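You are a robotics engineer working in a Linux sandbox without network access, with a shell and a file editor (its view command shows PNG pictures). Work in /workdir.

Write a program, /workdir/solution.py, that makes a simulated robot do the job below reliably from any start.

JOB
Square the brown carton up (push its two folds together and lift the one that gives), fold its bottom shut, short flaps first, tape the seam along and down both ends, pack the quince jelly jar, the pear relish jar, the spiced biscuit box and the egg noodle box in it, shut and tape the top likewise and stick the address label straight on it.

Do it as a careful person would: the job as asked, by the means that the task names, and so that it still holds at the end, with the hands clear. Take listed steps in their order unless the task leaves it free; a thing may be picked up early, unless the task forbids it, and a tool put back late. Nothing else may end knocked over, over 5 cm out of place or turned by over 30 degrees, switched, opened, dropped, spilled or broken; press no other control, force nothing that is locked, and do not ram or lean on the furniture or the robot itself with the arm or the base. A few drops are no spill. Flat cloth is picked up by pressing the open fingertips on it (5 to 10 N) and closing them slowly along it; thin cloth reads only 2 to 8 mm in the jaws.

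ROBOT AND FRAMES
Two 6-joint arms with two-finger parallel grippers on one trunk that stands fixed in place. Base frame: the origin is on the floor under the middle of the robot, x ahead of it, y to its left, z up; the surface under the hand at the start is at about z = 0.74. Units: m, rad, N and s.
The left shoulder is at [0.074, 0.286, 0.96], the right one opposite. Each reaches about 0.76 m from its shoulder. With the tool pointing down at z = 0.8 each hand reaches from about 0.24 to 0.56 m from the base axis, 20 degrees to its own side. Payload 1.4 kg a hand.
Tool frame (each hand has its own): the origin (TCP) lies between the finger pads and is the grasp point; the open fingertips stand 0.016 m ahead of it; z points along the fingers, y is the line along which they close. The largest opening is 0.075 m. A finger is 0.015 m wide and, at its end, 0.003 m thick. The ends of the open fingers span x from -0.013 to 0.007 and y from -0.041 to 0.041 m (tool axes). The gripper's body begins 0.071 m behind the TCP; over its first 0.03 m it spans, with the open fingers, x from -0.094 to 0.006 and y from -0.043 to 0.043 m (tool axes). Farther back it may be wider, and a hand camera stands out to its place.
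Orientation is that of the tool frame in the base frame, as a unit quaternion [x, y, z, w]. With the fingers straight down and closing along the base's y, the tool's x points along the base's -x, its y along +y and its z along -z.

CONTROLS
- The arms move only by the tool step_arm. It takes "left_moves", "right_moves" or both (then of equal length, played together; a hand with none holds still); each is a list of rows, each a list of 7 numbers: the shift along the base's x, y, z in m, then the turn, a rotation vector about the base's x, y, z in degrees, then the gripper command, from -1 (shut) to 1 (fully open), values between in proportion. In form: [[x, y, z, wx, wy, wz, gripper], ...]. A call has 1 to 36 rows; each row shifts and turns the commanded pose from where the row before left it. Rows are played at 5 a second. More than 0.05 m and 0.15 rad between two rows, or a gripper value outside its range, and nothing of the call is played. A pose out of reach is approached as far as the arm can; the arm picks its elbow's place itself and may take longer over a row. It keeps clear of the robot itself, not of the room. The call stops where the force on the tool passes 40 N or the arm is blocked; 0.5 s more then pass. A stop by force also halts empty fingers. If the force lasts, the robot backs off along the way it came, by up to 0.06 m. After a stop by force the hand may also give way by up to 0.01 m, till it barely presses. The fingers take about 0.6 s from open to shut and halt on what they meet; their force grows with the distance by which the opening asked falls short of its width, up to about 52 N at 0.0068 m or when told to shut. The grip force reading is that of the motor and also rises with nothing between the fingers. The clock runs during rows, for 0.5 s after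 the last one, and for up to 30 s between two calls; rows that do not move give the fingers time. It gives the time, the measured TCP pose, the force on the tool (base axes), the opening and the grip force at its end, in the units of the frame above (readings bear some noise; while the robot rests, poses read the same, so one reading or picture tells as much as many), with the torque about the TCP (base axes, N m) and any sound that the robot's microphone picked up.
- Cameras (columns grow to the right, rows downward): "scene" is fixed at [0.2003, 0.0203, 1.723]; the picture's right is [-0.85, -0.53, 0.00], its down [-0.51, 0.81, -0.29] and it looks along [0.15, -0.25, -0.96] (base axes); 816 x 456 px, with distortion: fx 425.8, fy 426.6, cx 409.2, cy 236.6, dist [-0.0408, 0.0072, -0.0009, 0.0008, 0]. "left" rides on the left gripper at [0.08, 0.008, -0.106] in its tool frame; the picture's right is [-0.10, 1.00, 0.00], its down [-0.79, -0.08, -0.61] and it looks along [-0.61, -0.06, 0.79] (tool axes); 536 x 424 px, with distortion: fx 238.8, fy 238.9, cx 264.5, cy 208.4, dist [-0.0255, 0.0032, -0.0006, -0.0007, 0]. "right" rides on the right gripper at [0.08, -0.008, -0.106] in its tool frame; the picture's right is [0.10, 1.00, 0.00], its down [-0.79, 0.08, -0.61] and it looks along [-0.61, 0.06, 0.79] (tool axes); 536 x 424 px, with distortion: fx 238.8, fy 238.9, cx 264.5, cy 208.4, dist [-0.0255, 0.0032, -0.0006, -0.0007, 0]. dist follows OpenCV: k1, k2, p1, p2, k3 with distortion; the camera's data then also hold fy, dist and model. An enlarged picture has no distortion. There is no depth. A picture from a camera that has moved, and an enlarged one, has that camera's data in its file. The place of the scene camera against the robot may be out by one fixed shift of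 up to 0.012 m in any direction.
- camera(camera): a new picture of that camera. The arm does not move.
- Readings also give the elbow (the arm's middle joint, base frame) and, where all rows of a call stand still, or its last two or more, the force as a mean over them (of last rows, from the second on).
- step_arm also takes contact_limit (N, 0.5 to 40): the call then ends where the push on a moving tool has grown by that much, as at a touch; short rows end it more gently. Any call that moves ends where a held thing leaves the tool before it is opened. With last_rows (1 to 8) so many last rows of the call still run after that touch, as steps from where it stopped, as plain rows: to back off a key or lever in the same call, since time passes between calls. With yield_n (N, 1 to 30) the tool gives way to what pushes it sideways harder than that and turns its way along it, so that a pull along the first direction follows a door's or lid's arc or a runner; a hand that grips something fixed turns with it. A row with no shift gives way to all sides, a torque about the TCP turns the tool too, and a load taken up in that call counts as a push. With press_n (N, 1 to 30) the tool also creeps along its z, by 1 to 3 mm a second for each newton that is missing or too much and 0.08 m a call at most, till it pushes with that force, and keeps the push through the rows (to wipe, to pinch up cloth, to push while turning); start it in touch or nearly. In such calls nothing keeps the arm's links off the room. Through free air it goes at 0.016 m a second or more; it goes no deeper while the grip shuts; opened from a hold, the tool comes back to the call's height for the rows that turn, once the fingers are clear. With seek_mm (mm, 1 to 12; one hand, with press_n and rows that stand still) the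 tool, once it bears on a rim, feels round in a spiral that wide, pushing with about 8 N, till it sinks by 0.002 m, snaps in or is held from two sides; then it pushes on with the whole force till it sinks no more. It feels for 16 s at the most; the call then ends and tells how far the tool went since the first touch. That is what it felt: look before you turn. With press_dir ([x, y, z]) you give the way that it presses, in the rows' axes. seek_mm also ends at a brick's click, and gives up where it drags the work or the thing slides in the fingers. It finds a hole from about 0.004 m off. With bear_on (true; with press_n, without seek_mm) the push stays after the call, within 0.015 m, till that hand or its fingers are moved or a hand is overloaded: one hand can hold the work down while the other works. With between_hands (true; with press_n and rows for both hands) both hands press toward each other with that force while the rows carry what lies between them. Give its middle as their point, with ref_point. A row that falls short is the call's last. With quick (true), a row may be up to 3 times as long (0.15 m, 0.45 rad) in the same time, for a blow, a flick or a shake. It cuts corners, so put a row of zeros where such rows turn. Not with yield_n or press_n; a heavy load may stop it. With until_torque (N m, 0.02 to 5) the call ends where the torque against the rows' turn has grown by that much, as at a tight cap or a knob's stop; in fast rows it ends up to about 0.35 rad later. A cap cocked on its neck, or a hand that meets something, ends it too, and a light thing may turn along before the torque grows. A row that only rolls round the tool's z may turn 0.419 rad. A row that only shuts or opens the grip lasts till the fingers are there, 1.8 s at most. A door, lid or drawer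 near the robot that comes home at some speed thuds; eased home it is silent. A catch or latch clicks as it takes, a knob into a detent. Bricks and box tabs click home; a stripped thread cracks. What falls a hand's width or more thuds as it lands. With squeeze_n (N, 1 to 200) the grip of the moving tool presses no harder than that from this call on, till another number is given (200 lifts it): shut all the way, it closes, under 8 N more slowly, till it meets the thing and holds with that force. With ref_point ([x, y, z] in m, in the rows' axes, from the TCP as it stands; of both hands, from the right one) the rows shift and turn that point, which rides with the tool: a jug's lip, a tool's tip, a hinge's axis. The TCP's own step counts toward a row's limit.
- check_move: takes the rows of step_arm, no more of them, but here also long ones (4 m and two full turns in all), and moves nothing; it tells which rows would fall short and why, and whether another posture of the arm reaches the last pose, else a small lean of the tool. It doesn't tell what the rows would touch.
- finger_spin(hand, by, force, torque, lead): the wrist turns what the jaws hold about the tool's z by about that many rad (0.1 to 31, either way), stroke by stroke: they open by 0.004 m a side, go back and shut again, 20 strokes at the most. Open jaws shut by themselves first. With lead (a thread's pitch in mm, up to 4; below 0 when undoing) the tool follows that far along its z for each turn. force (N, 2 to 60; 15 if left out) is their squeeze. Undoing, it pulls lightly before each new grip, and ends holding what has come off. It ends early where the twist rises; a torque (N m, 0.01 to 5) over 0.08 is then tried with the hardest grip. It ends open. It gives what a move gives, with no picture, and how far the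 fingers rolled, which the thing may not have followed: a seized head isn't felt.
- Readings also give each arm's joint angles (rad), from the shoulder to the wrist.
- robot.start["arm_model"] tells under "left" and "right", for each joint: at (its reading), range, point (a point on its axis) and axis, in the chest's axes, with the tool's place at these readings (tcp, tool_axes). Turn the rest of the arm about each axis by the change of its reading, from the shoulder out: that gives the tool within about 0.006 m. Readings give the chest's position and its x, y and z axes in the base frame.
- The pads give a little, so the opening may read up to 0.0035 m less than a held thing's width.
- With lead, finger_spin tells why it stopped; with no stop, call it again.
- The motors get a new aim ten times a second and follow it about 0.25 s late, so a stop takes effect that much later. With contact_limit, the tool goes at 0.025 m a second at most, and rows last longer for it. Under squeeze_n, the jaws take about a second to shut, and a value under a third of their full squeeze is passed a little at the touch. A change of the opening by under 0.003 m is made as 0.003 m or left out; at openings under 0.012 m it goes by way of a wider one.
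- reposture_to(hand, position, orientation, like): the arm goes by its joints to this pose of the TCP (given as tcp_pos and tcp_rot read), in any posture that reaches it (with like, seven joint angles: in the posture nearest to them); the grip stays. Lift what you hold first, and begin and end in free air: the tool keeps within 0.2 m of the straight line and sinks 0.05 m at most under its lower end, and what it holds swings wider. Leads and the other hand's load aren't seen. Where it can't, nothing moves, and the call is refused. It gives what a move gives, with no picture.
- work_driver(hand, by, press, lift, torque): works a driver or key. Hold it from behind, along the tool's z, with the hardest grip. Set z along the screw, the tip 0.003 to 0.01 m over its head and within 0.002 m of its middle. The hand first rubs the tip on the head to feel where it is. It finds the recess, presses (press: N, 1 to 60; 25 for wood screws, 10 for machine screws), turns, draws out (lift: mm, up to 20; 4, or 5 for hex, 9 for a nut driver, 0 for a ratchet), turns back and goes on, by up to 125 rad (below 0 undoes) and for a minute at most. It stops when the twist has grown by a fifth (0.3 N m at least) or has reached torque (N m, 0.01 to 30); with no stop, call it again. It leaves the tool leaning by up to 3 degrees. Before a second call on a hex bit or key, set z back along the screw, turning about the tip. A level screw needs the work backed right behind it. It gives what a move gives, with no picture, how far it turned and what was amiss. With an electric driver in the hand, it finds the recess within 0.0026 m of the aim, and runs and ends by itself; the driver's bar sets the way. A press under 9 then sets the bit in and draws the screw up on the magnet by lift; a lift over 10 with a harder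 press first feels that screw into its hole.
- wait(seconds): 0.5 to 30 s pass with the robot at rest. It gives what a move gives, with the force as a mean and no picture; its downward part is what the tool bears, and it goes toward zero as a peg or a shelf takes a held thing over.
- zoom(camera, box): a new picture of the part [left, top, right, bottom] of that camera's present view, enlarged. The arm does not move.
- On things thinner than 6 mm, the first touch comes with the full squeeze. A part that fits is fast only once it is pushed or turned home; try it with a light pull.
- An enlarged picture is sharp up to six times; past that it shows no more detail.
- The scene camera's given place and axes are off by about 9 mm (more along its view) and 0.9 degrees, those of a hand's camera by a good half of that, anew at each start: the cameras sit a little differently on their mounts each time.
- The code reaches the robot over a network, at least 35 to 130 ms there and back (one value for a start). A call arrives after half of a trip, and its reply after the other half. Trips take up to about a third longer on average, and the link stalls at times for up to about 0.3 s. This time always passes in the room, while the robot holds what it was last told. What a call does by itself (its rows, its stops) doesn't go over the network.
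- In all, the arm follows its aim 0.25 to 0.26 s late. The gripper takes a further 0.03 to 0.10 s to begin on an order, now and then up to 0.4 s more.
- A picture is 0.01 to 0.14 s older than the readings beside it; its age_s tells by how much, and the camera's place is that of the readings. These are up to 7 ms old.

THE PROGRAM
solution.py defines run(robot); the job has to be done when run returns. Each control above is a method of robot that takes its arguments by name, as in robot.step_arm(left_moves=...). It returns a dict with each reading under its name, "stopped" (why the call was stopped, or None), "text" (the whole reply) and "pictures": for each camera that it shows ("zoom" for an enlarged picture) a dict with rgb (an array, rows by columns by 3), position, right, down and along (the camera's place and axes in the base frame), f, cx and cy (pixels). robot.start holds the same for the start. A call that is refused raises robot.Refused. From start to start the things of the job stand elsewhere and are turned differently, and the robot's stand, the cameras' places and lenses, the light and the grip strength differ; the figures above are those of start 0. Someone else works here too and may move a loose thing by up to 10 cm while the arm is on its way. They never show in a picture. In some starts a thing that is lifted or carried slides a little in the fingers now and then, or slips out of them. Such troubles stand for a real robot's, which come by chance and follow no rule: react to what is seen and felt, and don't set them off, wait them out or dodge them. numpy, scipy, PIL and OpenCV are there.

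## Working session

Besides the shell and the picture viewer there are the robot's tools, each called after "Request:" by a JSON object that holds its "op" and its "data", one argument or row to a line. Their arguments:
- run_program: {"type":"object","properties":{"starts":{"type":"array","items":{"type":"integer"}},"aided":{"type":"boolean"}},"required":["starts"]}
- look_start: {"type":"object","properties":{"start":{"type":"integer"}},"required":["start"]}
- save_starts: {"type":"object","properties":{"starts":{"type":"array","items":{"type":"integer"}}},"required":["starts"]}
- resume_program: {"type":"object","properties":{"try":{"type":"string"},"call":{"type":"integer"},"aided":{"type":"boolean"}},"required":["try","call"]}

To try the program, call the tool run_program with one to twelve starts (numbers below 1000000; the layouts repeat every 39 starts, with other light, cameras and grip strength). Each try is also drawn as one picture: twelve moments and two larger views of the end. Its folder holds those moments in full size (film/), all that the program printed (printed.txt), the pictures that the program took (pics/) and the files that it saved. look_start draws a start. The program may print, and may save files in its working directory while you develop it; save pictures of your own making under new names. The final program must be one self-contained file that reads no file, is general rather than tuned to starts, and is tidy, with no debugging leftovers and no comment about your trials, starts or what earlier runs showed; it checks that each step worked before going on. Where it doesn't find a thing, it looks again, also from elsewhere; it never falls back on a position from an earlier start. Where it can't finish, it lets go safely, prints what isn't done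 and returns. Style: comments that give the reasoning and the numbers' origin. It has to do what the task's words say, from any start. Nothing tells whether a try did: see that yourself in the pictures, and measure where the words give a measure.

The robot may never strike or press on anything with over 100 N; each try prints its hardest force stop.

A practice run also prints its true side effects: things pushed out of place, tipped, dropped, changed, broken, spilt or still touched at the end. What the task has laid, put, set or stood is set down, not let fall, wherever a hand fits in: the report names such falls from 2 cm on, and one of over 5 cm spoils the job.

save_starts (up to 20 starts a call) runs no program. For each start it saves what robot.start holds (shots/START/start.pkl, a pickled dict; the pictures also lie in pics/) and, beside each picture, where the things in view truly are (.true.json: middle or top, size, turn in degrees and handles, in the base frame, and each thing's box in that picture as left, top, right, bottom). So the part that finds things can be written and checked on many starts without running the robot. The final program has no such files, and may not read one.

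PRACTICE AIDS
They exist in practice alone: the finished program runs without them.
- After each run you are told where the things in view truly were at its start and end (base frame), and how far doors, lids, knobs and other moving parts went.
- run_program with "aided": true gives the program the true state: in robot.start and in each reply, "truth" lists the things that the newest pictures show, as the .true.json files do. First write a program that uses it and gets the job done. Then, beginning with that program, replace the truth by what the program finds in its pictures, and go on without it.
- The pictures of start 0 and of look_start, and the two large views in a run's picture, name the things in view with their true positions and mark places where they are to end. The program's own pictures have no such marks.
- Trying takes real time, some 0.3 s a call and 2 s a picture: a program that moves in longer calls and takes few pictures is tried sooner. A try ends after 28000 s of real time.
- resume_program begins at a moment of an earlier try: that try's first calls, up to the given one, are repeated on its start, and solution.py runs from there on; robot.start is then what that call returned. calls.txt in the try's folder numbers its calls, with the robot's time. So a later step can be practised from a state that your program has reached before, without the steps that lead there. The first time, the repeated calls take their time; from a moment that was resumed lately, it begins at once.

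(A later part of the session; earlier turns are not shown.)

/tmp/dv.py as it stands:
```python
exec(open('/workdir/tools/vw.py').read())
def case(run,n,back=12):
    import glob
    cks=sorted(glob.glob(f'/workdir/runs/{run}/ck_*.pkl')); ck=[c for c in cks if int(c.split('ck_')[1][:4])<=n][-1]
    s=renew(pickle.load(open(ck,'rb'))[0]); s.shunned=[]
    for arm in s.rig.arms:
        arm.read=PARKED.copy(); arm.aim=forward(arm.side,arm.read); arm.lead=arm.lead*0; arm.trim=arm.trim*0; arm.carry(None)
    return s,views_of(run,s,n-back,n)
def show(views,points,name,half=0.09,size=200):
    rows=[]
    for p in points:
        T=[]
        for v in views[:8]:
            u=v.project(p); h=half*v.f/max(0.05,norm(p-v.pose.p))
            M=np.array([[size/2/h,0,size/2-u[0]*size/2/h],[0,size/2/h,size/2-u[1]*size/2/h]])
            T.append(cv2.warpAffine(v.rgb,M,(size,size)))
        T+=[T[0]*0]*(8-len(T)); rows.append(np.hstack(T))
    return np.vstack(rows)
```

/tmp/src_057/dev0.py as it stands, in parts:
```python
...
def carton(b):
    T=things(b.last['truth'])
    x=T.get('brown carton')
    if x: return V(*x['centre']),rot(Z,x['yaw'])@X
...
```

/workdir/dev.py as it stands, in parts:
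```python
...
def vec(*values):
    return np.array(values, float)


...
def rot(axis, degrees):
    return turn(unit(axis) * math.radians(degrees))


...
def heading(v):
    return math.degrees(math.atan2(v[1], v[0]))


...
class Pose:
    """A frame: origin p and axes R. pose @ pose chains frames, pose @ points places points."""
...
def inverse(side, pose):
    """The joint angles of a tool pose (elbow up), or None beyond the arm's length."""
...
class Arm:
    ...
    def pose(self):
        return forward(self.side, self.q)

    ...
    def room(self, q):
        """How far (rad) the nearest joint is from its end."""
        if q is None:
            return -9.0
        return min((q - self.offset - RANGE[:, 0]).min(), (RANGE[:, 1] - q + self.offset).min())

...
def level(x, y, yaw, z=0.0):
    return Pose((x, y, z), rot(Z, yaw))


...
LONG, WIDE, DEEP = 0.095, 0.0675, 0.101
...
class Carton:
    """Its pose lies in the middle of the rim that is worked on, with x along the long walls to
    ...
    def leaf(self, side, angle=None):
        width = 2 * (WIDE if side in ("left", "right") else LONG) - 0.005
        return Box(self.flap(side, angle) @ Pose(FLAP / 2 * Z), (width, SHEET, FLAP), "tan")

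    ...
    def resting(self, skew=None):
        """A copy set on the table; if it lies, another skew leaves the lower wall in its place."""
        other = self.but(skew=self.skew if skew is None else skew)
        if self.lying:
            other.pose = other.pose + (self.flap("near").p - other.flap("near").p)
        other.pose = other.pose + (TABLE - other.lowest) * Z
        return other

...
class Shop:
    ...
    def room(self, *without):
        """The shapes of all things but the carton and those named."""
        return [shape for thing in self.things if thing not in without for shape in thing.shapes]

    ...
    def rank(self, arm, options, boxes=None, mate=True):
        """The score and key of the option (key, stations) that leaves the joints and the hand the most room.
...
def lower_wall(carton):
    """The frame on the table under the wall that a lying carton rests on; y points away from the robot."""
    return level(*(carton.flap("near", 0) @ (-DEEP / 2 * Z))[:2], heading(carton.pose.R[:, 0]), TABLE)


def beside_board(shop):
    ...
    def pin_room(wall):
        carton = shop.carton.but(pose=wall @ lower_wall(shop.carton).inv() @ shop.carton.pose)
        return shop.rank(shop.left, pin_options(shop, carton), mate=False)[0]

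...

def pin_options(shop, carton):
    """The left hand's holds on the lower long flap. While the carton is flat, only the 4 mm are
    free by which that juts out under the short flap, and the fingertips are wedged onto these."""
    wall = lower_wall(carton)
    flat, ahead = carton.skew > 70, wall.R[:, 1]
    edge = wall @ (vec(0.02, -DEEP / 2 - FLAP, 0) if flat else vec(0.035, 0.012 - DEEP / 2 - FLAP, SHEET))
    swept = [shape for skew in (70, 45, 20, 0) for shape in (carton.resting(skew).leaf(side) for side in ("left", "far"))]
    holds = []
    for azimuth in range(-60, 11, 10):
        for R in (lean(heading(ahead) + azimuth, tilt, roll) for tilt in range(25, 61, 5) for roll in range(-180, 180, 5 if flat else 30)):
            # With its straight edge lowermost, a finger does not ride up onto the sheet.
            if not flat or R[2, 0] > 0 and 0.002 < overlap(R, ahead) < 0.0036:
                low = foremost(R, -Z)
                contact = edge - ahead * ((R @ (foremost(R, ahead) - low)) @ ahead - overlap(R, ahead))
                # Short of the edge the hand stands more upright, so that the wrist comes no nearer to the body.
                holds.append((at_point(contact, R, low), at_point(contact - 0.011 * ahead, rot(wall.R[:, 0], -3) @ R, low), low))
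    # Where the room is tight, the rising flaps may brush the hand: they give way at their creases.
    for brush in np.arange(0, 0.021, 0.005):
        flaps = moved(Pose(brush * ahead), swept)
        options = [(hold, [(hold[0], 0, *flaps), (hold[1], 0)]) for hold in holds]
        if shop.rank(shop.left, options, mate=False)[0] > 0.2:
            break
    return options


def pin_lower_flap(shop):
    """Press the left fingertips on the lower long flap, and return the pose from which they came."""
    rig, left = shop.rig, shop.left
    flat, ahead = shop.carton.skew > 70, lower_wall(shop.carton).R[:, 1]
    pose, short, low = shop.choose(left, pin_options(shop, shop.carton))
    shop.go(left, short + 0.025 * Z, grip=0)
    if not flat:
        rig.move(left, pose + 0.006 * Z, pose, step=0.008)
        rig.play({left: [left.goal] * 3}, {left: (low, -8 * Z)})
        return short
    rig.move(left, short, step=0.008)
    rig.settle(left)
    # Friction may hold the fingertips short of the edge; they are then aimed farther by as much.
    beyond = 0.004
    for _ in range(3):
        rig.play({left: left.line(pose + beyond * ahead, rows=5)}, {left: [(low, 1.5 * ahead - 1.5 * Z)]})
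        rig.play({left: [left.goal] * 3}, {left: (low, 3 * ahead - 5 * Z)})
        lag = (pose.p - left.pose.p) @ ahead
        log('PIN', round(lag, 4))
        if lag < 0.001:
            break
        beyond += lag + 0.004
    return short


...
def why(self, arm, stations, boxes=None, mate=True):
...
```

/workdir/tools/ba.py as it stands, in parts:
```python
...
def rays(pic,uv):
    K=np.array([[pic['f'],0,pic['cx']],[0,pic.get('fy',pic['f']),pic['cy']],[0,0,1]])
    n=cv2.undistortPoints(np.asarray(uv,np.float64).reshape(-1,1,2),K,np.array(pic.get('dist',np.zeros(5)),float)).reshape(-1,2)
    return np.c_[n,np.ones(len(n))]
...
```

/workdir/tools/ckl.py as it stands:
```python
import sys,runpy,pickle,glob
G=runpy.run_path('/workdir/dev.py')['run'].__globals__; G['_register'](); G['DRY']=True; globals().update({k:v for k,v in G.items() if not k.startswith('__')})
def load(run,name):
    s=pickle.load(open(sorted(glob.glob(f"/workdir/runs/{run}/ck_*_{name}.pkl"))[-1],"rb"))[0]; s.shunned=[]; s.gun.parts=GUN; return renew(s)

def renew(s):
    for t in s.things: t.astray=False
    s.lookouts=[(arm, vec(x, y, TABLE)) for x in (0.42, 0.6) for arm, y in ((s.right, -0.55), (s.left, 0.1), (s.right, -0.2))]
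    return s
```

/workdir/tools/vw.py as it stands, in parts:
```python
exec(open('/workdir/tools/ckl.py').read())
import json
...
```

```bash
cd /workdir; grep -h "WAYS\|ASTRAY" runs/060_start45/log.txt | sed 's/np.float64//g' | cut -c1-230 | head -24; echo; grep "ASTRAY" runs/060_start*/log.txt | grep -v start45 | sed 's/.*start//; s/.log.txt//; s/ASTRAY//' | cut -c1-200
```

```text
[690 1089s] WAYS 0.5 []
[694 1095s] WAYS 0.5 [((0.36), 1, [0.335, -0.07, 103.839], (0.03)), ((0.31), 0, [0.318, -0.085, 1.59], (0.02))]
[705 1110s] WAYS 0.06 []
[709 1125s] WAYS 0.5 []
[713 1134s] WAYS 0.5 []
[717 1142s] WAYS 0.5 []
[721 1152s] WAYS 0.5 [(0.76, 1, [0.382, 0.382, 359.237], (0.02))]
[733 1165s] WAYS 0.06 []
[737 1179s] WAYS 0.5 [((0.21), 1, [0.343, 0.398, 97.957], (0.0))]
[749 1195s] WAYS 0.06 []
[749 1195s] ASTRAY a jar True 1 [ 0.399 -0.061 -0.317] | truth [('quince', [0.343, -0.079, 0.765], 104, 91), ('pear', [0.649, 0.168, 0.782], 99, 0)]
[765 1225s] WAYS 0.5 []
[769 1231s] WAYS 0.5 [((0.35), 1, [0.336, -0.07, 103.743], (0.03)), ((0.3), 0, [0.319, -0.085, 0.109], (0.02))]
[780 1246s] WAYS 0.06 []
[784 1261s] WAYS 0.5 []
[788 1270s] WAYS 0.5 []
[792 1278s] WAYS 0.5 []
[796 1288s] WAYS 0.5 [((0.53), 1, [0.374, 0.381, 358.903], (0.02))]
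[808 1300s] WAYS 0.06 []
[812 1314s] WAYS 0.5 []
[812 1314s] ASTRAY a jar True 1 [ 0.399 -0.061 -0.317] | truth [('quince', [0.343, -0.079, 0.765], 104, 91), ('pear', [0.649, 0.168, 0.782], 99, 0)]
[828 1342s] WAYS 0.5 []
[832 1347s] WAYS 0.5 [((0.35), 1, [0.336, -0.07, 103.312], (0.03))]
[843 1362s] WAYS 0.06 []

11:[669 1057s]  a jar False 0 [ 0.409 -0.057  0.   ] | truth [('quince', [0.407, -0.071, 0.782], 101, 0), ('pear', [0.499, 0.066, 0.782], 101, 0)]
13:[611 1003s]  a jar False 0 [0.346 0.063 0.   ] | truth [('quince', [0.352, 0.174, 0.782], -87, 0), ('pear', [0.354, 0.072, 0.782], -87, 0)]
13:[716 1164s]  the noodle box False 0 [ 0.331 -0.035 22.183] | truth [('egg', [0.341, -0.028, 0.773], -157, 0)]
13:[815 1316s]  a jar False 0 [ 0.345 -0.034  0.   ] | truth [('quince', [0.355, -0.026, 0.774], -146, 0), ('pear', [0.376, -0.276, 0.781], 16, 0)]
16:[550 884s]  a jar False 0 [0.384 0.024 0.   ] | truth [('quince', [0.393, 0.018, 0.782], -90, 0), ('pear', [0.396, -0.078, 0.782], -90, 0)]
16:[635 1016s]  a jar False 1 [ 0.379 -0.008 50.006] | truth [('quince', [0.382, -0.242, 0.781], 48, 0), ('pear', [0.387, -0.015, 0.773], 139, 91)]
16:[661 1068s]  the noodle box False 0 [ 0.423 -0.089 86.76 ] | truth [('egg', [0.43, -0.097, 0.781], -95, 0)]
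16:[855 1365s]  the biscuit box False 0 [  0.407  -0.109 140.859] | truth [('spiced', [0.414, -0.118, 0.776], -40, 0)]
19:[541 871s]  a jar False 1 [  0.46   -0.093 -10.072] | truth [('quince', [0.371, 0.18, 0.782], -90, 0), ('pear', [0.464, -0.093, 0.765], -102, 90)]
19:[754 1203s]  a jar False 1 [ 0.441 -0.037 49.861] | truth [('quince', [0.448, -0.04, 0.765], -43, 90), ('pear', [0.348, -0.273, 0.781], -52, 0)]
24:[576 940s]  a jar True 1 [ 0.361 -0.062 -9.157] | truth [('quince', [0.238, -0.142, 0.025], 173, 90), ('pear', [0.354, -0.07, 0.782], -93, 0)]
24:[643 1054s]  a jar True 1 [ 0.361 -0.062 -9.157] | truth [('quince', [0.238, -0.142, 0.025], 173, 90), ('pear', [0.354, -0.07, 0.782], -93, 0)]
24:[698 1151s]  a jar True 1 [ 0.361 -0.062 -9.157] | truth [('quince', [0.238, -0.142, 0.025], 173, 90), ('pear', [0.354, -0.07, 0.782], -93, 0)]
31:[592 926s]  a jar False 1 [ 0.391  0.058 41.818] | truth [('quince', [0.36, 0.265, 0.782], -96, 0), ('pear', [0.4, 0.045, 0.765], -48, 90)]
31:[760 1191s]  the noodle box False 0 [  0.358   0.04  -14.675] | truth [('egg', [0.366, 0.029, 0.773], 163, 0)]
31:[863 1350s]  a jar False 1 [ 0.393  0.052 48.298] | truth [('quince', [0.402, 0.04, 0.765], -44, 90), ('pear', [0.35, -0.22, 0.781], 171, 0)]
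35:[585 951s]  a jar False 1 [ 0.403 -0.05   1.272] | truth [('quince', [0.297, 0.222, 0.782], -88, 0), ('pear', [0.407, -0.061, 0.765], 92, 90)]
35:[660 1085s]  the noodle box False 0 [ 0.308  0.004 41.462] | truth [('egg', [0.313, -0.004, 0.773], -140, 0)]
35:[832 1374s]  a jar False 0 [ 0.262 -0.076  0.   ] | truth [('quince', [0.264, -0.082, 0.774], -85, 0), ('pear', [0.352, -0.253, 0.781], -114, 0)]
35:[876 1451s]  a jar False 1 [ 0.325 -0.028 43.83 ] | truth [('quince', [0.329, -0.037, 0.765], -48, 90), ('pear', [0.352, -0.253, 0.781], -114, 0)]
35:[1014 1680s]  the biscuit box False 0 [ 0.339 -0.031 61.965] | truth [('spiced', [0.343, -0.04, 0.768], -120, 0)]
38:[583 936s]  a jar False 1 [ 0.367 -0.168  9.661] | truth [('quince', [0.375, -0.159, 0.765], 101, 90), ('pear', [0.303, -0.011, 0.782], -97, 0)]
38:[636 1019s]  the noodle box False 0 [ 0.383 -0.023 72.537] | truth [('egg', [0.387, -0.015, 0.781], -105, 0)]
38:[651 1052s]  a jar False 1 [ 0.38  -0.117  7.352] | truth [('quince', [0.375, -0.162, 0.765], 100, 90), ('pear', [0.388, -0.108, 0.765], -80, 90)]
38:[782 1262s]  a jar False 1 [ 0.399 -0.118  7.306] | truth [('quince', [0.321, 0.005, 0.773], 93, 90), ('pear', [0.406, -0.109, 0.765], -80, 90)]
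4:[549 952s]  the noodle box False 0 [ 0.397  0.124 87.301] | truth [('egg', [0.41, 0.127, 0.781], -93, 0)]
4:[732 1273s]  the noodle box False 0 [ 0.396  0.122 87.646] | truth [('egg', [0.408, 0.126, 0.781], -92, 0)]
4:[858 1481s]  a jar False 1 [ 0.374  0.021 41.757] | truth [('quince', [0.387, 0.023, 0.765], -48, 90), ('pear', [0.344, -0.161, 0.781], -122, 0)]
4:[1032 1773s]  the biscuit box False 0 [ 0.307  0.009 59.231] | truth [('spiced', [0.319, 0.012, 0.768], -121, 0)]
44:[625 941s]  a jar False 0 [0.348 0.082 0.   ] | truth [('quince', [0.356, 0.188, 0.782], -87, 0), ('pear', [0.359, 0.089, 0.782], -86, 0)]
44:[732 1108s]  the noodle box False 0 [ 0.358 -0.036 74.256] | truth [('egg', [0.373, -0.028, 0.773], -104, 0)]
44:[837 1269s]  a jar False 1 [ 0.407 -0.008 34.709] | truth [('quince', [0.422, 0.001, 0.765], 125, 90), ('pear', [0.38, -0.263, 0.781], 14, 0)]
44:[965 1475s]  the biscuit box False 0 [ 0.338 -0.029 52.127] | truth [('spiced', [0.353, -0.022, 0.768], -126, 0)]
```

```bash
cd /workdir; export OMP_NUM_THREADS=1; cat > /tmp/t6.py <<'EOF'
exec(open('/workdir/tools/ckl.py').read())
import re
src=open('/workdir/dev.py').read(); i=src.index('def pin_options'); j=src.index('def pin_lower_flap')
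exec(src[i:j].replace('(shop, carton):','(shop, carton, along):').replace('vec(0.02, -DEEP','vec(along, -DEEP'),G)
for run,p,yaw in (('060_start50',(0.428,-0.263),-86.5),('060_start50',(0.44,-0.257),-84.4),('060_start11',(0.428,-0.263),-86.5)):
    s=load(run,'survey'); print(run,(s.left.offset*57.3).round(1))
    s.carton=Carton(level(*p,yaw)@Pose(R=rot(X,90)),88).resting()
    for along in (0.02,0.01,0.0,-0.01,-0.02):
        o=G['pin_options'](s,s.carton,along); sc,key=s.rank(s.left,o,mate=False)
        st=[x for k,x in o if k is key][0]; ahead=lower_wall(s.carton).R[:,1]; R=key[0].R
        print(along,round(sc,2),key[0].p.round(3),f'az={heading(R[:,2]):.0f} tilt={math.degrees(math.acos(-R[2,2])):.0f}',R[:,0].round(1),'room',[round(s.left.room(inverse(-1,x)),2) for x in (key[0],key[0]+0.012*ahead,key[1]+0.025*Z)],'brush',round((st[0][2].pose.p-s.carton.resting(70).leaf('left').pose.p)@ahead,3),why(s,s.left,st,mate=False)[1])
EOF
python3 /tmp/t6.py; grep -h "choose l.*pin_lower\|push_folds:1753" runs/060_start11/log.txt | cut -c1-200
cat > /tmp/t7.py <<'EOF'
exec(open('/tmp/dv.py').read())
s,views=case('060_start45',705,14)
print(len(views)); img=np.vstack([show(views[k:k+8],[vec(0.336,-0.07,0.765)],'',half=0.09,size=160) for k in range(0,len(views),8)]); cv2.imwrite('/workdir/view/m.png',img[...,::-1])
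EOF
python3 /tmp/t7.py; sed -n '/^\[6[89][0-9] /,/^\[709/p' runs/060_start45/log.txt | cut -c1-160 | grep -v FIND | head -20
```

```text
060_start50 [-2.9  0.4 -0.4  2.8 -1.1 -1.2]
0.02 0.43 [ 0.346 -0.213  0.757] az=-16 tilt=30 [0.6 0.8 0.2] room [np.float64(0.11), np.float64(-0.01), np.float64(0.03)] brush 0.01 s0:touch7 0.005, s1:J3 0.07, s0:J3 0.11
0.01 0.52 [ 0.345 -0.203  0.756] az=-16 tilt=30 [0.5 0.9 0.1] room [np.float64(0.29), np.float64(0.23), np.float64(0.25)] brush 0.005 s0:touch7 0.006, s0:touch6 0.010, s1:chest+12 0.018
0.0 0.58 [ 0.344 -0.193  0.756] az=-16 tilt=30 [0.5 0.9 0.1] room [np.float64(0.44), np.float64(0.4), np.float64(0.41)] brush 0.005 s0:touch7 0.007, s0:touch6 0.009, s1:chest+12 0.018
-0.01 1.05 [ 0.344 -0.183  0.756] az=-6 tilt=30 [0.3 0.9 0.1] room [np.float64(0.2), np.float64(0.12), np.float64(0.14)] brush 0.0 s1:J3 0.18, s0:J3 0.20, s0:touch3 0.017
-0.02 1.09 [ 0.343 -0.173  0.756] az=-6 tilt=30 [0.3 0.9 0.1] room [np.float64(0.38), np.float64(0.33), np.float64(0.35)] brush 0.0 s1:chest+12 0.021, s1:touch-1 0.021, s0:touch3 0.021
060_start50 [-2.9  0.4 -0.4  2.8 -1.1 -1.2]
0.02 1.0 [ 0.355 -0.209  0.756] az=-14 tilt=35 [0.4 0.9 0.1] room [np.float64(0.21), np.float64(0.15), np.float64(0.17)] brush 0.0 s0:touch7 0.012, s1:J3 0.19, s0:touch6 0.016
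0.01 1.0 [ 0.354 -0.199  0.756] az=-14 tilt=35 [0.4 0.9 0.1] room [np.float64(0.39), np.float64(0.35), np.float64(0.36)] brush 0.0 s0:touch7 0.012, s0:touch6 0.014, s1:chest+12 0.016
0.0 1.02 [ 0.353 -0.189  0.756] az=-14 tilt=35 [0.4 0.9 0.1] room [np.float64(0.52), np.float64(0.49), np.float64(0.5)] brush 0.0 s0:touch7 0.014, s0:touch6 0.014, s1:chest+12 0.016
-0.01 1.07 [ 0.353 -0.18   0.756] az=-4 tilt=35 [0.3 0.9 0.1] room [np.float64(0.26), np.float64(0.22), np.float64(0.23)] brush 0.0 s1:chest+12 0.019, s1:touch-1 0.019, s1:J3 0.25
-0.02 1.09 [ 0.352 -0.17   0.756] az=-4 tilt=30 [0.3 0.9 0.1] room [np.float64(0.3), np.float64(0.25), np.float64(0.26)] brush 0.0 s0:touch3 0.021, s0:touch2 0.022, s1:J3 0.28
060_start11 [-3.1  0.5 -0.3  2.6 -1.1 -0.8]
0.02 0.43 [ 0.346 -0.213  0.757] az=-16 tilt=30 [0.6 0.8 0.2] room [np.float64(0.1), np.float64(-0.01), np.float64(0.03)] brush 0.01 s0:touch7 0.005, s1:J3 0.07, s0:J3 0.10
0.01 0.52 [ 0.345 -0.203  0.756] az=-16 tilt=30 [0.5 0.9 0.1] room [np.float64(0.29), np.float64(0.23), np.float64(0.25)] brush 0.005 s0:touch7 0.006, s0:touch6 0.010, s1:chest+12 0.016
0.0 0.58 [ 0.344 -0.193  0.756] az=-16 tilt=30 [0.5 0.9 0.1] room [np.float64(0.44), np.float64(0.4), np.float64(0.41)] brush 0.005 s0:touch7 0.007, s0:touch6 0.009, s1:chest+12 0.016
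-0.01 1.05 [ 0.344 -0.183  0.756] az=-6 tilt=30 [0.3 0.9 0.1] room [np.float64(0.2), np.float64(0.12), np.float64(0.14)] brush 0.0 s1:J3 0.17, s0:J3 0.20, s0:touch3 0.017
-0.02 1.07 [ 0.343 -0.173  0.756] az=-6 tilt=30 [0.3 0.9 0.1] room [np.float64(0.38), np.float64(0.33), np.float64(0.34)] brush 0.0 s1:chest+12 0.019, s1:touch-1 0.019, s0:touch3 0.021
[65 123s] SEE q=0.65 n=2 0s d=[1. 3.] p=[ 0.427 -0.265  0.745] yaw=-85.9 skew=88.5 folds=[0, 0, 0, 0] |  C=[0.465, -0.21, 0.742] yaw=-88 tilt=0 bbf=0 btf=-1 bw=178 fbf=0 ftf=0 lbf=0 lw=2 rbf=0 rw=2 <p
[65 123s] choose l 0.02 #109/301 az=-26 tilt=30 x=[0.7 0.7 0.2] 0.1s s0:touch7 0.000, s0:touch6 0.012, s0:touch4 0.012 <pin_lower_flap:1707>
[93 169s] SEE q=0.43 n=3 1s d=[3. 2.] p=[ 0.434 -0.251  0.777] yaw=-82.3 skew=60.4 folds=[0, 0, 0, 0] |  C=[0.468, -0.202, 0.742] yaw=-85 tilt=0 bbf=-0 btf=-1 bw=150 fbf=0 lbf=1 lw=30 rbf=0 rtf=-0 rw=
[93 169s] choose l 1.01 #340/768 az=-22 tilt=45 x=[ 0.   0.9 -0.4] 0.3s  <pin_lower_flap:1707>
9
[680 1072s] SEE q=0.66 n=5 1s d=[ 2. -0.] p=[ 0.413 -0.235  0.843] yaw=-170.9 skew=-1.2 folds=[2, -1, 2, 2] |  C=[0.414, -0.163, 0.792] yaw=10 tilt=90 btf=1 fbf
[680 1072s] choose l 1.40 #31/60 az=-57 tilt=45 x=[-0.4  0.6 -0.7] 0.0s  <face:1476>
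[684 1074s] SEE q=0.60 n=3 0s d=[ 2. -0.] p=[ 0.414 -0.235  0.843] yaw=-170.4 skew=-1.2 folds=[4, -3, 1, 2] |  C=[0.414, -0.163, 0.792] yaw=10 tilt=90 btf=1 bw=
[686 1080s] choose l 1.40 #19/60 az=-67 tilt=45 x=[-0.3  0.6 -0.7] 0.0s  <face:1476>
[690 1089s] WAYS 0.5 []
[690 1089s] choose r 1.40 #28/60 az=-35 tilt=30 x=[-0.7  0.5 -0.5] 0.0s  <face:1476>
[694 1095s] WAYS 0.5 [(np.float64(0.36), 1, [0.335, -0.07, 103.839], np.float64(0.03)), (np.float64(0.31), 0, [0.318, -0.085, 1.59], np.float64(0.02))]
[695 1095s] choose l 1.40 #28/60 az=-53 tilt=30 x=[-0.5  0.7 -0.5] 0.0s  <face:1476>
[698 1102s] choose l 1.40 #52/60 az=-58 tilt=30 x=[-0.5  0.7 -0.5] 0.0s  <face:1476>
[701 1103s] choose l 1.40 #4/60 az=-48 tilt=30 x=[-0.6  0.6 -0.5] 0.0s  <face:1476>
[705 1110s] WAYS 0.06 []
[705 1110s] choose l 1.40 #29/60 az=-29 tilt=30 x=[ 0.5  0.9 -0. ] 0.0s  <face:1476>
[709 1125s] WAYS 0.5 []
```

View /workdir/view/m.png

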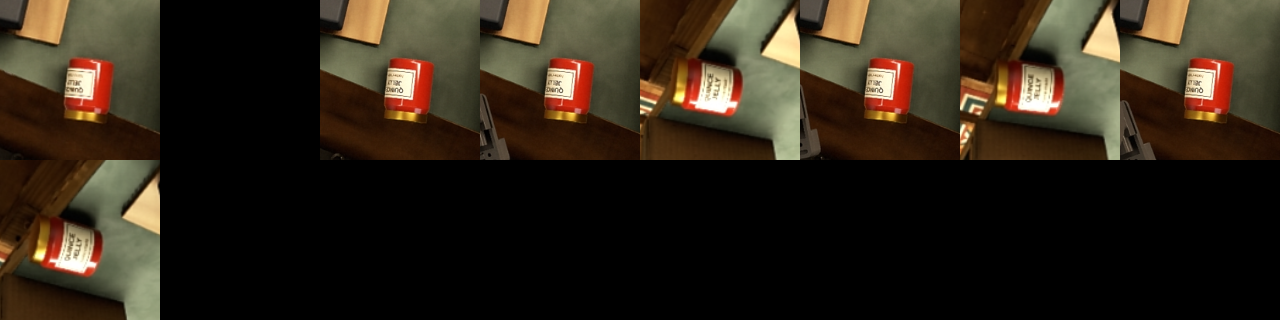

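```bash
cd /workdir; sed -n '/^\[832 /,/^\[876 /p' runs/060_start35/log.txt | sed 's/ C=.*</ </; s/ C=.*//; s/np.float64//g' | grep -v "face:" | cut -c1-330; echo; sed -n '/^\[858 /,$p' runs/060_start4/log.txt | sed 's/ C=.*</ </; s/ C=.*//; s/np.float64//g' | grep -v "face:" | cut -c1-330 | head -22; sed -n '/^class Box/,/^class Can/p' src/a_math.py src/d_space.py | head -70
```

```text
[832 1374s] WAYS 0.06 [(0.57, 0, [0.262, -0.076, -2.898], (0.41))]
[832 1374s] ASTRAY a jar False 0 [ 0.262 -0.076  0.   ] | truth [('quince', [0.264, -0.082, 0.774], -85, 0), ('pear', [0.352, -0.253, 0.781], -114, 0)]
[832 1374s] direct a jar 1.16
[836 1387s] FIND a jar q=0.66 [ 0.263 -0.075  0.   ] moved [1. 0. 0.] <close_on:2147>
[844 1396s] NOTE grip  l: F=[-0.  -0.1  1.4] err=[-2. -1. -1.] w=0.0737 r: F=[ 0.3 -0.2 -0. ] err=[-1.  0. -0.] w=0.0496 
[846 1399s]    LOW 0.1
[848 1401s]    SOUND thud <put_in:3300 pack_next:2770>
[849 1402s] TROUBLE Traceback (most recent call last): |   File "solution.py", line 3081, in carry_out |     step(shop) |     ~~~~^^^^^^ |   File "solution.py", line 2770, in pack_next |     return put_in(shop, slot, grip) |   File "solution.py", line 3302, in put_in |     raise Trouble('staged') | sol.Trouble: staged | 
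[850 1402s] NOTE trouble  l: F=[-0.  -0.1  1.9] err=[-2. -2. -2.] w=0.0737 r: F=[-0. -0.  0.] err=[0. 0. 0.] w=0.0748 
[854 1408s]    AIM right [ 0.5  1.1 -0.9 -1.  -0.   0. ] time_s: 1407.8 left_tcp_pos: [0.1976, 0.497, 1.0371] left_tcp_rot: [-0.46, 0.878, 0.059, 0.118] left
[856 1413s] SEE q=0.64 n=1 0s d=[-0. -3.] p=[ 0.385 -0.195  0.843] yaw=-164.1 skew=-1.9 folds=[0, 1, 2, 2] |  <take_stock:3064>
[859 1419s] SEE q=0.57 n=2 0s d=[ 4. -0.] p=[ 0.39  -0.195  0.843] yaw=-163.8 skew=-1.9 folds=[4, -3, 1, 3] |  <take_stock:3067>
[860 1419s] FIND the biscuit box q=0.76 [ 0.369  0.237 93.055] moved [-0. -0. -0.] <find_goods:2810>
[865 1434s] WAYS 0.5 [(0.43, 1, [0.324, -0.028, 44.269], (0.08)), ((0.27), 0, [0.329, -0.371, 1.1], (0.01))]
[876 1451s] WAYS 0.06 [(0.45, 1, [0.325, -0.028, 43.83], (0.35))]

[858 1481s] WAYS 0.06 [(0.39, 1, [0.374, 0.021, 41.757], (0.19))]
[858 1481s] ASTRAY a jar False 1 [ 0.374  0.021 41.757] | truth [('quince', [0.387, 0.023, 0.765], -48, 90), ('pear', [0.344, -0.161, 0.781], -122, 0)]
[860 1487s] direct the biscuit box -0.6
[860 1487s] right_up a jar 0.1 False left [ 0.  0. -1.] 0
[864 1497s] FIND a jar q=0.49 [ 0.377  0.019 43.07 ] moved [ 3. -2.  1.] <close_on:2147>
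[874 1509s] NOTE grip  l: F=[ 0.2 -0.3 -0.8] err=[-1.  1.  0.] w=0.0498 r: F=[0.2 0.  0.9] err=[-2.  1. -1.] w=0.0750 
[876 1512s]    LOW 0
[883 1520s] NOTE down  l: F=[-0.1  0.4 -0.7] err=[ 0. -3.  2.] w=0.0498 r: F=[0.2 0.  1.2] err=[-3.  2. -1.] w=0.0750 
[886 1530s] direct the biscuit box -0.6
[886 1530s] right_up a jar 0.25 True left [-0.71  0.18 -0.68] 0
[890 1540s] FIND a jar q=0.57 [ 0.311 -0.003 71.365] moved [ 1. -3. -0.] <close_on:2147>
[900 1552s] NOTE grip  l: F=[-0.1 -0.1 -0. ] err=[-1.  2. -3.] w=0.0500 r: F=[0.2 0.  0.9] err=[-3.  2. -1.] w=0.0750 
[902 1555s]    LOW 0
[910 1568s] NOTE down  l: F=[0.1 0.6 0.5] err=[ 1. -1. -1.] w=0.0500 r: F=[0.3 0.  0.9] err=[-3.  2. -1.] w=0.0750 
[913 1578s] direct a jar 1.4
[916 1584s] FIND a jar q=0.53 [0.312 0.003 0.   ] moved [  2.   3. 138.] <close_on:2147>
[916 1584s] TROUBLE e 262, in line |     path += [self.solve(start.toward(end, k / count)) for k in range(1, count + 1)] |              ~~~~~~~~~~^^^^^^^^^^^^^^^^^^^^^^^^^^^^^^ |   File "solution.py", line 254, in solve |     raise Trouble(f"the {self.name} hand cannot reach {np.round(pose.p, 2)}") | sol.Trouble: the right hand 
[917 1584s] NOTE trouble  l: F=[ 0.2 -0.1 -0.6] err=[-1.  2.  1.] w=0.0739 r: F=[ 0.1 -0.  -0.3] err=[-1.  1.  1.] w=0.0750 
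[922 1597s] SEE q=0.64 n=1 0s d=[-4. -1.] p=[ 0.385 -0.189  0.843] yaw=-162.3 skew=-1.7 folds=[2, 1, 1, 4] |  <take_stock:3064>
[925 1603s] SEE q=0.53 n=2 0s d=[4. 1.] p=[ 0.388 -0.189  0.843] yaw=-162.1 skew=-1.7 folds=[6, -2, -3, 4] |  <take_stock:3067>
[926 1603s] FIND the biscuit box q=0.81 [ 0.373  0.244 89.378] moved [0. 0. 0.] <find_goods:2810>
[930 1606s] FIND a jar q=0.52 [0.31  0.002 0.   ] moved [-2. -1.  0.] <find_goods:2810>
class Box:
    """A block, as an obstacle and as a part of what the cameras look for; paint is its colour."""

    def __init__(self, pose, size, paint=None):
        self.pose, self.half, self.paint = pose, np.asarray(size, float) / 2, paint

    def beyond(self, points):
        return np.abs(points) - self.half

    def gaps(self, balls):
        beyond = self.beyond((balls[:, :3] - self.pose.p) @ self.pose.R)
        return np.linalg.norm(np.maximum(beyond, 0), axis=1) + np.minimum(beyond.max(1), 0) - balls[:, 3]

    def corners(self):
        return self.pose @ (self.half * [[x, y, z] for x in (-1, 1) for y in (-1, 1) for z in (-1, 1)])

    def balls(self):
        """Balls that about fill it."""
        radius = max(0.012, self.half.min())
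        spans = np.maximum(self.half - radius, 0)
        grid = np.stack(np.meshgrid(*(np.linspace(-s, s, 1 + math.ceil(s / radius) * 2) for s in spans)), -1).reshape(-1, 3)
        grid = grid[self.beyond(grid)[:, 0] < 1e-4 - min(radius, self.half[0])]
        return np.column_stack([self.pose @ grid, np.full(len(grid), radius)])

    def edges(self, eye, spacing):
        """Points on the edges, as shares of the half sizes, and the edges' directions."""
        points, along = [], []
        for k in range(3):
            count = int(2 * self.half[k] / spacing)
            for a, b in ((1, 1), (1, -1), (-1, 1), (-1, -1)):
                points += [np.roll([(2 * i + 1) / count - 1, a, b], k) for i in range(count)]
                along += [self.pose.R[:, k]] * count
        return np.array(points), np.array(along)

    def spans(self, eye, rays):
        """Where rays enter and leave each pair of faces, and the normals where they enter."""
        sign = np.copysign(1, rays)
        normals = -sign[:, :, None] * np.eye(3)
        return (-sign * self.half - eye) / (rays + 1e-12), (sign * self.half - eye) / (rays + 1e-12), normals

    def cast(self, eye, rays):
        """How far unit rays go till they meet it (9 m if they do not), and its normal there."""
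        enter, leave, normals = self.spans(self.pose.inv() @ eye, rays @ self.pose.R)
        depth = enter.max(1)
        return (np.where((depth < leave.min(1)) & (depth > 0), depth, 9),
                normals[np.arange(len(rays)), enter.argmax(1)] @ self.pose.R.T)


class Can(Box):
```

```bash
cd /workdir && ls src tools && wc -l src/*.py && cat src/g_shop.py
```

```text
src:
a_math.py
b_rig.py
c_calib.py
d_space.py
dev0.py
dev1.py
e_sight.py
f_things.py
g_shop.py
h_square.py
i_flaps.py
j_tape.py
k_pack.py
l_label.py
m_job.py
z_dev.py

tools:
ba.py
ba2.py
ba3.py
ckl.py
ckl_t.py
dry.py
dryck.py
drypatch.py
ed.py
ends.py
fitbody.py
fitk.py
fk.py
g.py
geo.py
geo_tape.py
gunsearch.py
lay.py
lg.sh
lib.py
mkfinal.py
mont.py
pk.sh
seestat.py
t1.py
t10.py
t11.py
t12.py
t13.py
t2.py
t3.py
t4.py
t5.py
t6.py
t7.py
t8.py
t9.py
t_cal.py
vs.py
vw.py
   178 src/a_math.py
   269 src/b_rig.py
   187 src/c_calib.py
   211 src/d_space.py
   164 src/dev0.py
    58 src/dev1.py
   228 src/e_sight.py
   235 src/f_things.py
   297 src/g_shop.py
   177 src/h_square.py
   343 src/i_flaps.py
   420 src/j_tape.py
   271 src/k_pack.py
   182 src/l_label.py
    99 src/m_job.py
   183 src/z_dev.py
  3502 total


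# ---------------------------------------------------------------- the robot at its table

def lean(azimuth, tilt, roll=0):
    """Tool axes that point tilt degrees off straight down toward an azimuth; unrolled, the camera is behind."""
    ahead = rot(Z, azimuth) @ X
    return axes(ahead * sin(tilt) - Z * cos(tilt), x=-ahead * cos(tilt) - Z * sin(tilt)) @ rot(Z, -roll)


def at_point(point, R, at):
    """The pose with axes R that brings its point at to a point of the room."""
    return Pose(point - R @ at, R)


def foremost(R, direction, width=0.0):
    """The point of the fingers' ends (tool axes) that leads when they go in a direction."""
    corners = np.array([[x, y * (width / 2 + 0.003), TIP[2]] for x in (-0.008, 0.006) for y in (1, -1)])
    ahead = corners @ R.T @ direction
    return corners[ahead > ahead.max() - 0.0005].mean(0)


def bearing(arm, point):
    return heading(point - vec(0.06, -0.3 * arm.side, 0))


def steps(start, end, step):
    """Values after start up to end, at most step apart."""
    return np.linspace(start, end, 2 + int(abs(end - start) / step))[1:]


SEEN = 0.3  # share of its edges from which a thing counts as found; chance fits stay below it


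class Shop:
    """The robot and what it knows of the things before it."""

    def __init__(self, robot):
        self.rig = Rig(robot)
        self.left, self.right = self.rig.arms
        self.goods = [packet("the biscuit box", "teal", (0.075, 0.048, 0.056), (0.075, 0.056, 0.048), (0.056, 0.048, 0.075)),
                      packet("the noodle box", "purple", (0.06, 0.044, 0.066), (0.066, 0.06, 0.044), (0.066, 0.044, 0.06)),
                      jar(), jar()]
        self.feeder = Thing("the label feeder", FEEDER, ("white", 0.075, LABEL[:2]), period=360)
        self.gun = Thing("the tape gun", GUN, ("blue", 0.045, (0.12, 0.035), -0.094, -0.0175), period=360,
                         weight=5.4, middle=(0.005, 0, 0.029))
        self.card = Thing("the card", CARD, None)
        self.board = slab("the parts board", (0.21, 0.33, 0.008))
        self.gun_board = slab("the tape gun's board", (0.15, 0.33, 0.008))
        self.things = [*self.goods, self.feeder, self.gun, self.card, self.board, self.gun_board]
        self.carton = self.edge = self.gun_home = self.label_plan = None
        # Where a thing is not found at once, the hands look over the table part by part.
        self.lookouts = [(arm, vec(x, y, TABLE)) for x in (0.42, 0.6)
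                         for arm, y in ((self.right, -0.55), (self.left, 0.1), (self.right, -0.2))]
        self.maybe = []  # the states that the carton may be left in, should the present step break off
        self.shunned = []  # the arms and postures in which the robot has stopped during that step

    def room(self, *without):
        """The shapes of all things but the carton and those named."""
        return [shape for thing in self.things if thing not in without for shape in thing.shapes]

    def all(self, *without):
        return self.room(*without) + (self.carton.shapes if self.carton else [])

    def around(self, thing):
        """The shapes that may hide a thing, and blocks where it is not to be sought: off the table and in the carton."""
        shapes = self.all(thing, *(good for good in self.goods if good.astray))
        shapes += moved(self.edge, [block((0.4, 3, 0.05), None, x=-0.2)])
        return shapes + moved(self.carton.pose, [block((2 * LONG, 2 * WIDE, DEEP), None, z=-DEEP)] * self.carton.floored)

    def other(self, arm):
        return self.left if arm is self.right else self.right

    def mate(self, arm, pose=None, width=None):
        """Balls round the other arm, as it stands or with its hand in a pose."""
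        other = self.other(arm)
        balls = np.vstack(arm_balls(other, other.goal if pose is None else other.solve(pose), width))
        balls[-15:, 3] += 0.018  # the robot keeps the arms farther off each other's wrists and links
        return balls

    def floor_under(self, place):
        spot = vec(*place[:2], TABLE + 0.004, 0)[None]
        return BOARD if min(board.shapes[0].gaps(spot) for board in (self.board, self.gun_board)) < 0 else TABLE

    # ---- moving

    def rank(self, arm, options, boxes=None, mate=True):
        """The score and key of the option (key, stations) that leaves the joints and the hand the most room.

        A station is a pose, the jaws' opening, and the boxes that the fingertips may touch in it.
        mate says if the other arm stays as it stands, or lists its balls station by station.
        The score is 1 or more where there is room enough, and below 0 where the hand would brush something."""
        boxes = self.room() if boxes is None else boxes
        mates = mate if isinstance(mate, list) else [self.mate(arm) if mate else None]
        reached = []
        for key, stations in options:
            postures = [inverse(arm.side, pose) for pose, *_ in stations]
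            reached.append((min(map(arm.room, postures)), key, stations, postures))
        best = -0.6, None
        for room, key, stations, postures in sorted(reached, key=lambda r: -r[0]):
            score = 1.0 + min(room, 0.4) if room > 0.15 else 1.15 * room / 0.15
            for q, (_, width, *touched), others in zip(postures, stations, itertools.cycle(mates)):
                if room < 0 or score <= best[0]:
                    break
                gap = clearance(arm, q, boxes, others, width, [TABLE_TOP, *touched])
                score = min(score, 1.0 + 10 * (gap - 0.012) if gap > 0.012 else gap / 0.012)
            else:
                score -= 0.15 * sum(which is arm and np.abs(postures - q).max(1).min() < 0.15 for which, q in self.shunned)
                best = max(best, (score, key), key=lambda b: b[0])
        return best

    def choose(self, arm, options, boxes=None, mate=True):
        self.score, key = self.rank(arm, options, boxes, mate)
        if key is None:
            raise Trouble(f"the {arm.name} hand has no room to work")
        return key

    def go(self, arm, goal, grip=None):
        """Take a hand through free air to a pose or to joint angles; grip is set on the way."""
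        end = arm.solve(goal) if isinstance(goal, Pose) else goal
        if arm.adrift:
            self.rig.take_aim(arm)
        grip0, arm.grip = arm.grip, max(arm.grip, grip or 0)
        try:
            path = find_way(arm, arm.goal, end, [TABLE_TOP, *self.all()], self.mate(arm))
        finally:
            arm.grip = grip0
        self.rig.play({arm: path}, grips=None if grip is None else {arm: grip})

    def go_both(self, goal, grip):
        """Take each hand to its goal(arm); the left makes way first if it is where the right has to go."""
        if ball_gap(self.mate(self.left, goal(self.right), grip), self.mate(self.right)) < 0.03:
            self.park(self.left)
        for arm in (self.right, self.left):
            self.go(arm, goal(arm), grip)

    def back_off(self, arm):
        """Draw a hand away from what it may touch: up, back or between, whichever is the clearest."""
        boxes, others = [TABLE_TOP, *self.all()], self.mate(arm)
        back, out = -arm.target.R[:, 2], rot(Z, bearing(arm, arm.target.p)) @ X
        ways = [0.04 * unit(way) for way in (Z, back, Z + 0.9 * back, Z - out, Z + 0.6 * X, Z - arm.side * Y)]

        def ease(way):
            postures = [inverse(arm.side, arm.target + way * share) for share in (0.3, 0.6, 1)]
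            if min(map(arm.room, postures)) < 0:
                return -9
            return sum(min(0.03, clearance(arm, q, boxes, others)) for q in postures)

        for wanted in (0.04, 0.015, 0.015, 0.015):
            best = int(np.argmax([ease(way) for way in ways]))
            if ease(ways[best]) == -9 or clearance(arm, arm.goal, boxes, others) > wanted:
                return
            try:
                self.rig.move(arm, arm.target + ways[best], step=0.01)
            except Stopped:
                del ways[best]

    def park(self, arm):
        self.go(arm, PARKED + arm.offset)

    def face(self, arm, point, distance=0.2, turned=0):
        """Point a free hand at a place, which its camera then sees above the fingers."""
        options = []
        for azimuth in range(-40, 41, 20):
            for tilt in (15, 30, 45, 60):
                R = lean(bearing(arm, point) + turned + azimuth, tilt)
                options += [(pose, [(pose, arm.grip)]) for pose in (at_point(point, R @ rot(Z, a), distance * Z) for a in (-90, 0, 90))]
        self.go(arm, self.choose(arm, options, self.all()))

    # ---- looking

    def glance(self, point, radius):
        """Pictures of a place by each camera that has it in view; the scene's is enlarged."""
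        views = []
        for arm in (None, *self.rig.arms):
            lens = self.rig.preview(arm)
            middle, depth = lens.project(point), (point - lens.pose.p) @ lens.pose.R[:, 2]
            half = radius * lens.f / max(depth, 0.05)
            if depth > 0.03 and (np.abs(middle - np.divide(lens.size, 2)) < np.divide(lens.size, 2) + half / 2).all():
                box = np.r_[np.maximum(middle - half, 0), np.minimum(middle + half, lens.size)]
                if arm is None or depth < 0.6:
                    views.append(self.rig.look(arm, None if arm else box))
        return views

    def viewpoints(self, point, arms, radius=0.2):
        """Pictures of a place as the cameras stand, and then more and more by the free arms."""
        views = self.glance(point, radius)
        yield views
        for turned in (0, -45, 45):
            for arm in arms:
                try:
                    self.face(arm, point, 0.24, turned)
                except Trouble:
                    continue
                views = views + self.glance(point, radius)
                yield views

    def survey(self):
        """Calibrate, and find the table's front edge and all that stands on it."""
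        views = calibrate(self.rig)
        table = colour_map(views, "table", TABLE)
        self.edge = level(*border(table, 1.2, 0.1, 0.5)[0], TABLE)
        # The card stands beyond the boards, which are 0.33 m deep.
        line, rise = border(colour_map(views, "card", TABLE) - table, 0.42, self.front(0) + 0.3, self.front(0) + 0.6)
        self.card.pose = level(*line, TABLE) if rise > 0.25 else None
        flat = Thing("the carton", [block((0.325, 0.238, 0.009), "tan")], ("tan", 0.009, (0.325, 0.238)), TABLE)
        places = list(self.lookouts)
        for thing in (self.feeder, self.gun, *self.goods, self.board, self.gun_board, flat):
            on_it = {self.board: [self.feeder, *self.goods], self.gun_board: [self.gun]}.get(thing)
            near = (np.mean([each.pose.p for each in on_it], 0), 0.08) if on_it else ()
            near = (self.feeder.pose.p, 0.33) if thing in self.goods else near
            while not (fit := thing.seek(views, self.room(), *near)) or fit.quality < SEEN:
                if not places:
                    raise Trouble(f"{thing.name} is not to be seen")
                arm, place = places.pop(0)
                self.face(arm, place, 0.3)
                views += self.glance(place, 0.25)
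            thing.put(fit)
        # Flat, the carton lies on a long wall to the left and a short one to the right, 2 degrees from shut.
        x, y, yaw = flat.place
        pose = level(x, y, wrap(yaw + 90, 180) - 90) @ Pose(-DEEP / 2 * Y, rot(X, 90))
        self.carton = Carton(pose, 88).resting()

    def front(self, y):
        """The x of the table's front edge."""
        return (self.edge.p @ self.edge.R[:, 0] - y * self.edge.R[1, 0]) / self.edge.R[0, 0]

    def find(self, thing, *arms):
        """Look where a thing is now, with the free arms if need be; True if it is where it was."""
        before, others = thing.place, self.around(thing)
        for views in self.viewpoints(thing.pose.p, arms):
            fit = thing.fit(views, before, others)
            if fit.quality < 1.5 * SEEN:
                sought = thing.seek(views, others, before, 0.3)
                fit = sought if sought and sought.evidence > 1.2 * fit.evidence else fit
            if thing.weight and thing.floor != self.floor_under(fit.values):
                thing.floor = self.floor_under(fit.values)
                fit = thing.fit(views, fit.values, others)
            self.fit = fit
            if fit.quality > SEEN and fit.doubt[:2].max() < 0.002:
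                thing.put(fit)
                thing.astray = norm(fit.values[:2] - before[:2]) > 0.015
                return not thing.astray
        raise Trouble(f"{thing.name} is not to be seen")

    def see_held(self, arm):
        """Look how a thing lies in the jaws, in whose plane it may have slid; False if it is not there."""
        thing, hold = arm.load, arm.hold

        def slid(values):
            return Pose((values[0], 0, values[1]), rot(Y, values[2])) @ hold

        views, arm.held = self.glance(arm.pose @ hold @ thing.middle, 0.2), arm.held[:0]
        for spread in (vec(0.003, 0.003, 3), vec(0.012, 0.01, 12)):
            fit = self.fit = Fit(lambda values: moved(arm.pose @ slid(values), thing.parts), np.zeros(3), spread, views, self.all(), 0.005)
            if fit.quality > 1.3 * SEEN:
                break
        arm.carry(thing, slid(fit.values) if fit.quality > SEEN else hold)
        return fit.quality > SEEN

    def fit_carton(self, guess, views, shift, skew, folds):
        """Fit a carton's place (within about shift), its skew and its flaps (within so many degrees)."""
        spread = [shift, shift, 400 * shift, skew] + [folds.get(side, 0.01) for side in SIDES]
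        fit = Fit(lambda values: guess.varied(*values).shapes, np.zeros(8), spread, views, self.room(), 0.01)
        fit.carton = guess.varied(*fit.values)
        return fit

    def seek_carton(self, guesses, views, shift, skew, folds):
        """The fit of the first guess, unless another is clearly better. While all are poor, it looks ever farther off."""
        ring = [0.075 * vec(cos(angle), sin(angle), 0) for angle in range(0, 360, 45)]
        best = None
        for spread, shifts, enough in ((shift, [0], 1.6), (0.02, [0], 1.5), (0.04, [0], 1.3), (0.025, ring, 0)):
            for guess, by in itertools.product(guesses, shifts):
                fit = self.fit_carton(guess.but(pose=guess.pose + by), views, spread, skew, folds)
                fit.merit = fit.quality - 0.04 * (guess is not guesses[0]) - 0.04 * (spread != shift)
                best = fit if best is None or fit.merit > best.merit else best
            if best.quality > enough * SEEN:
                break
        return best

    def see_carton(self, *arms, guesses=(), shift=0.008, skew=0.01, **folds):
        """Look how the carton is now, with the free arms if need be; it is like one of the guesses, or as it was."""
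        guesses = guesses or [self.carton]
        for views in self.viewpoints(np.mean([guess.pose @ (-0.3 * DEEP * Z) for guess in guesses], 0), arms):
            fit = self.seek_carton(guesses, views, shift, skew, folds)
            if fit.quality > 1.3 * SEEN and fit.doubt[:2].max() < 0.002 and fit.doubt[2:4].max() < 1.5:
                break
        self.fit = fit
        if fit.quality < SEEN:
            raise Trouble("the carton is not to be seen")
        self.carton = fit.carton
        return self.carton

    def carton_moved(self, *arms, **folds):
        """A last look before the carton is touched."""
        before = self.carton.pose
        return norm(self.see_carton(*arms, **folds).pose.p - before.p) > 0.008
```

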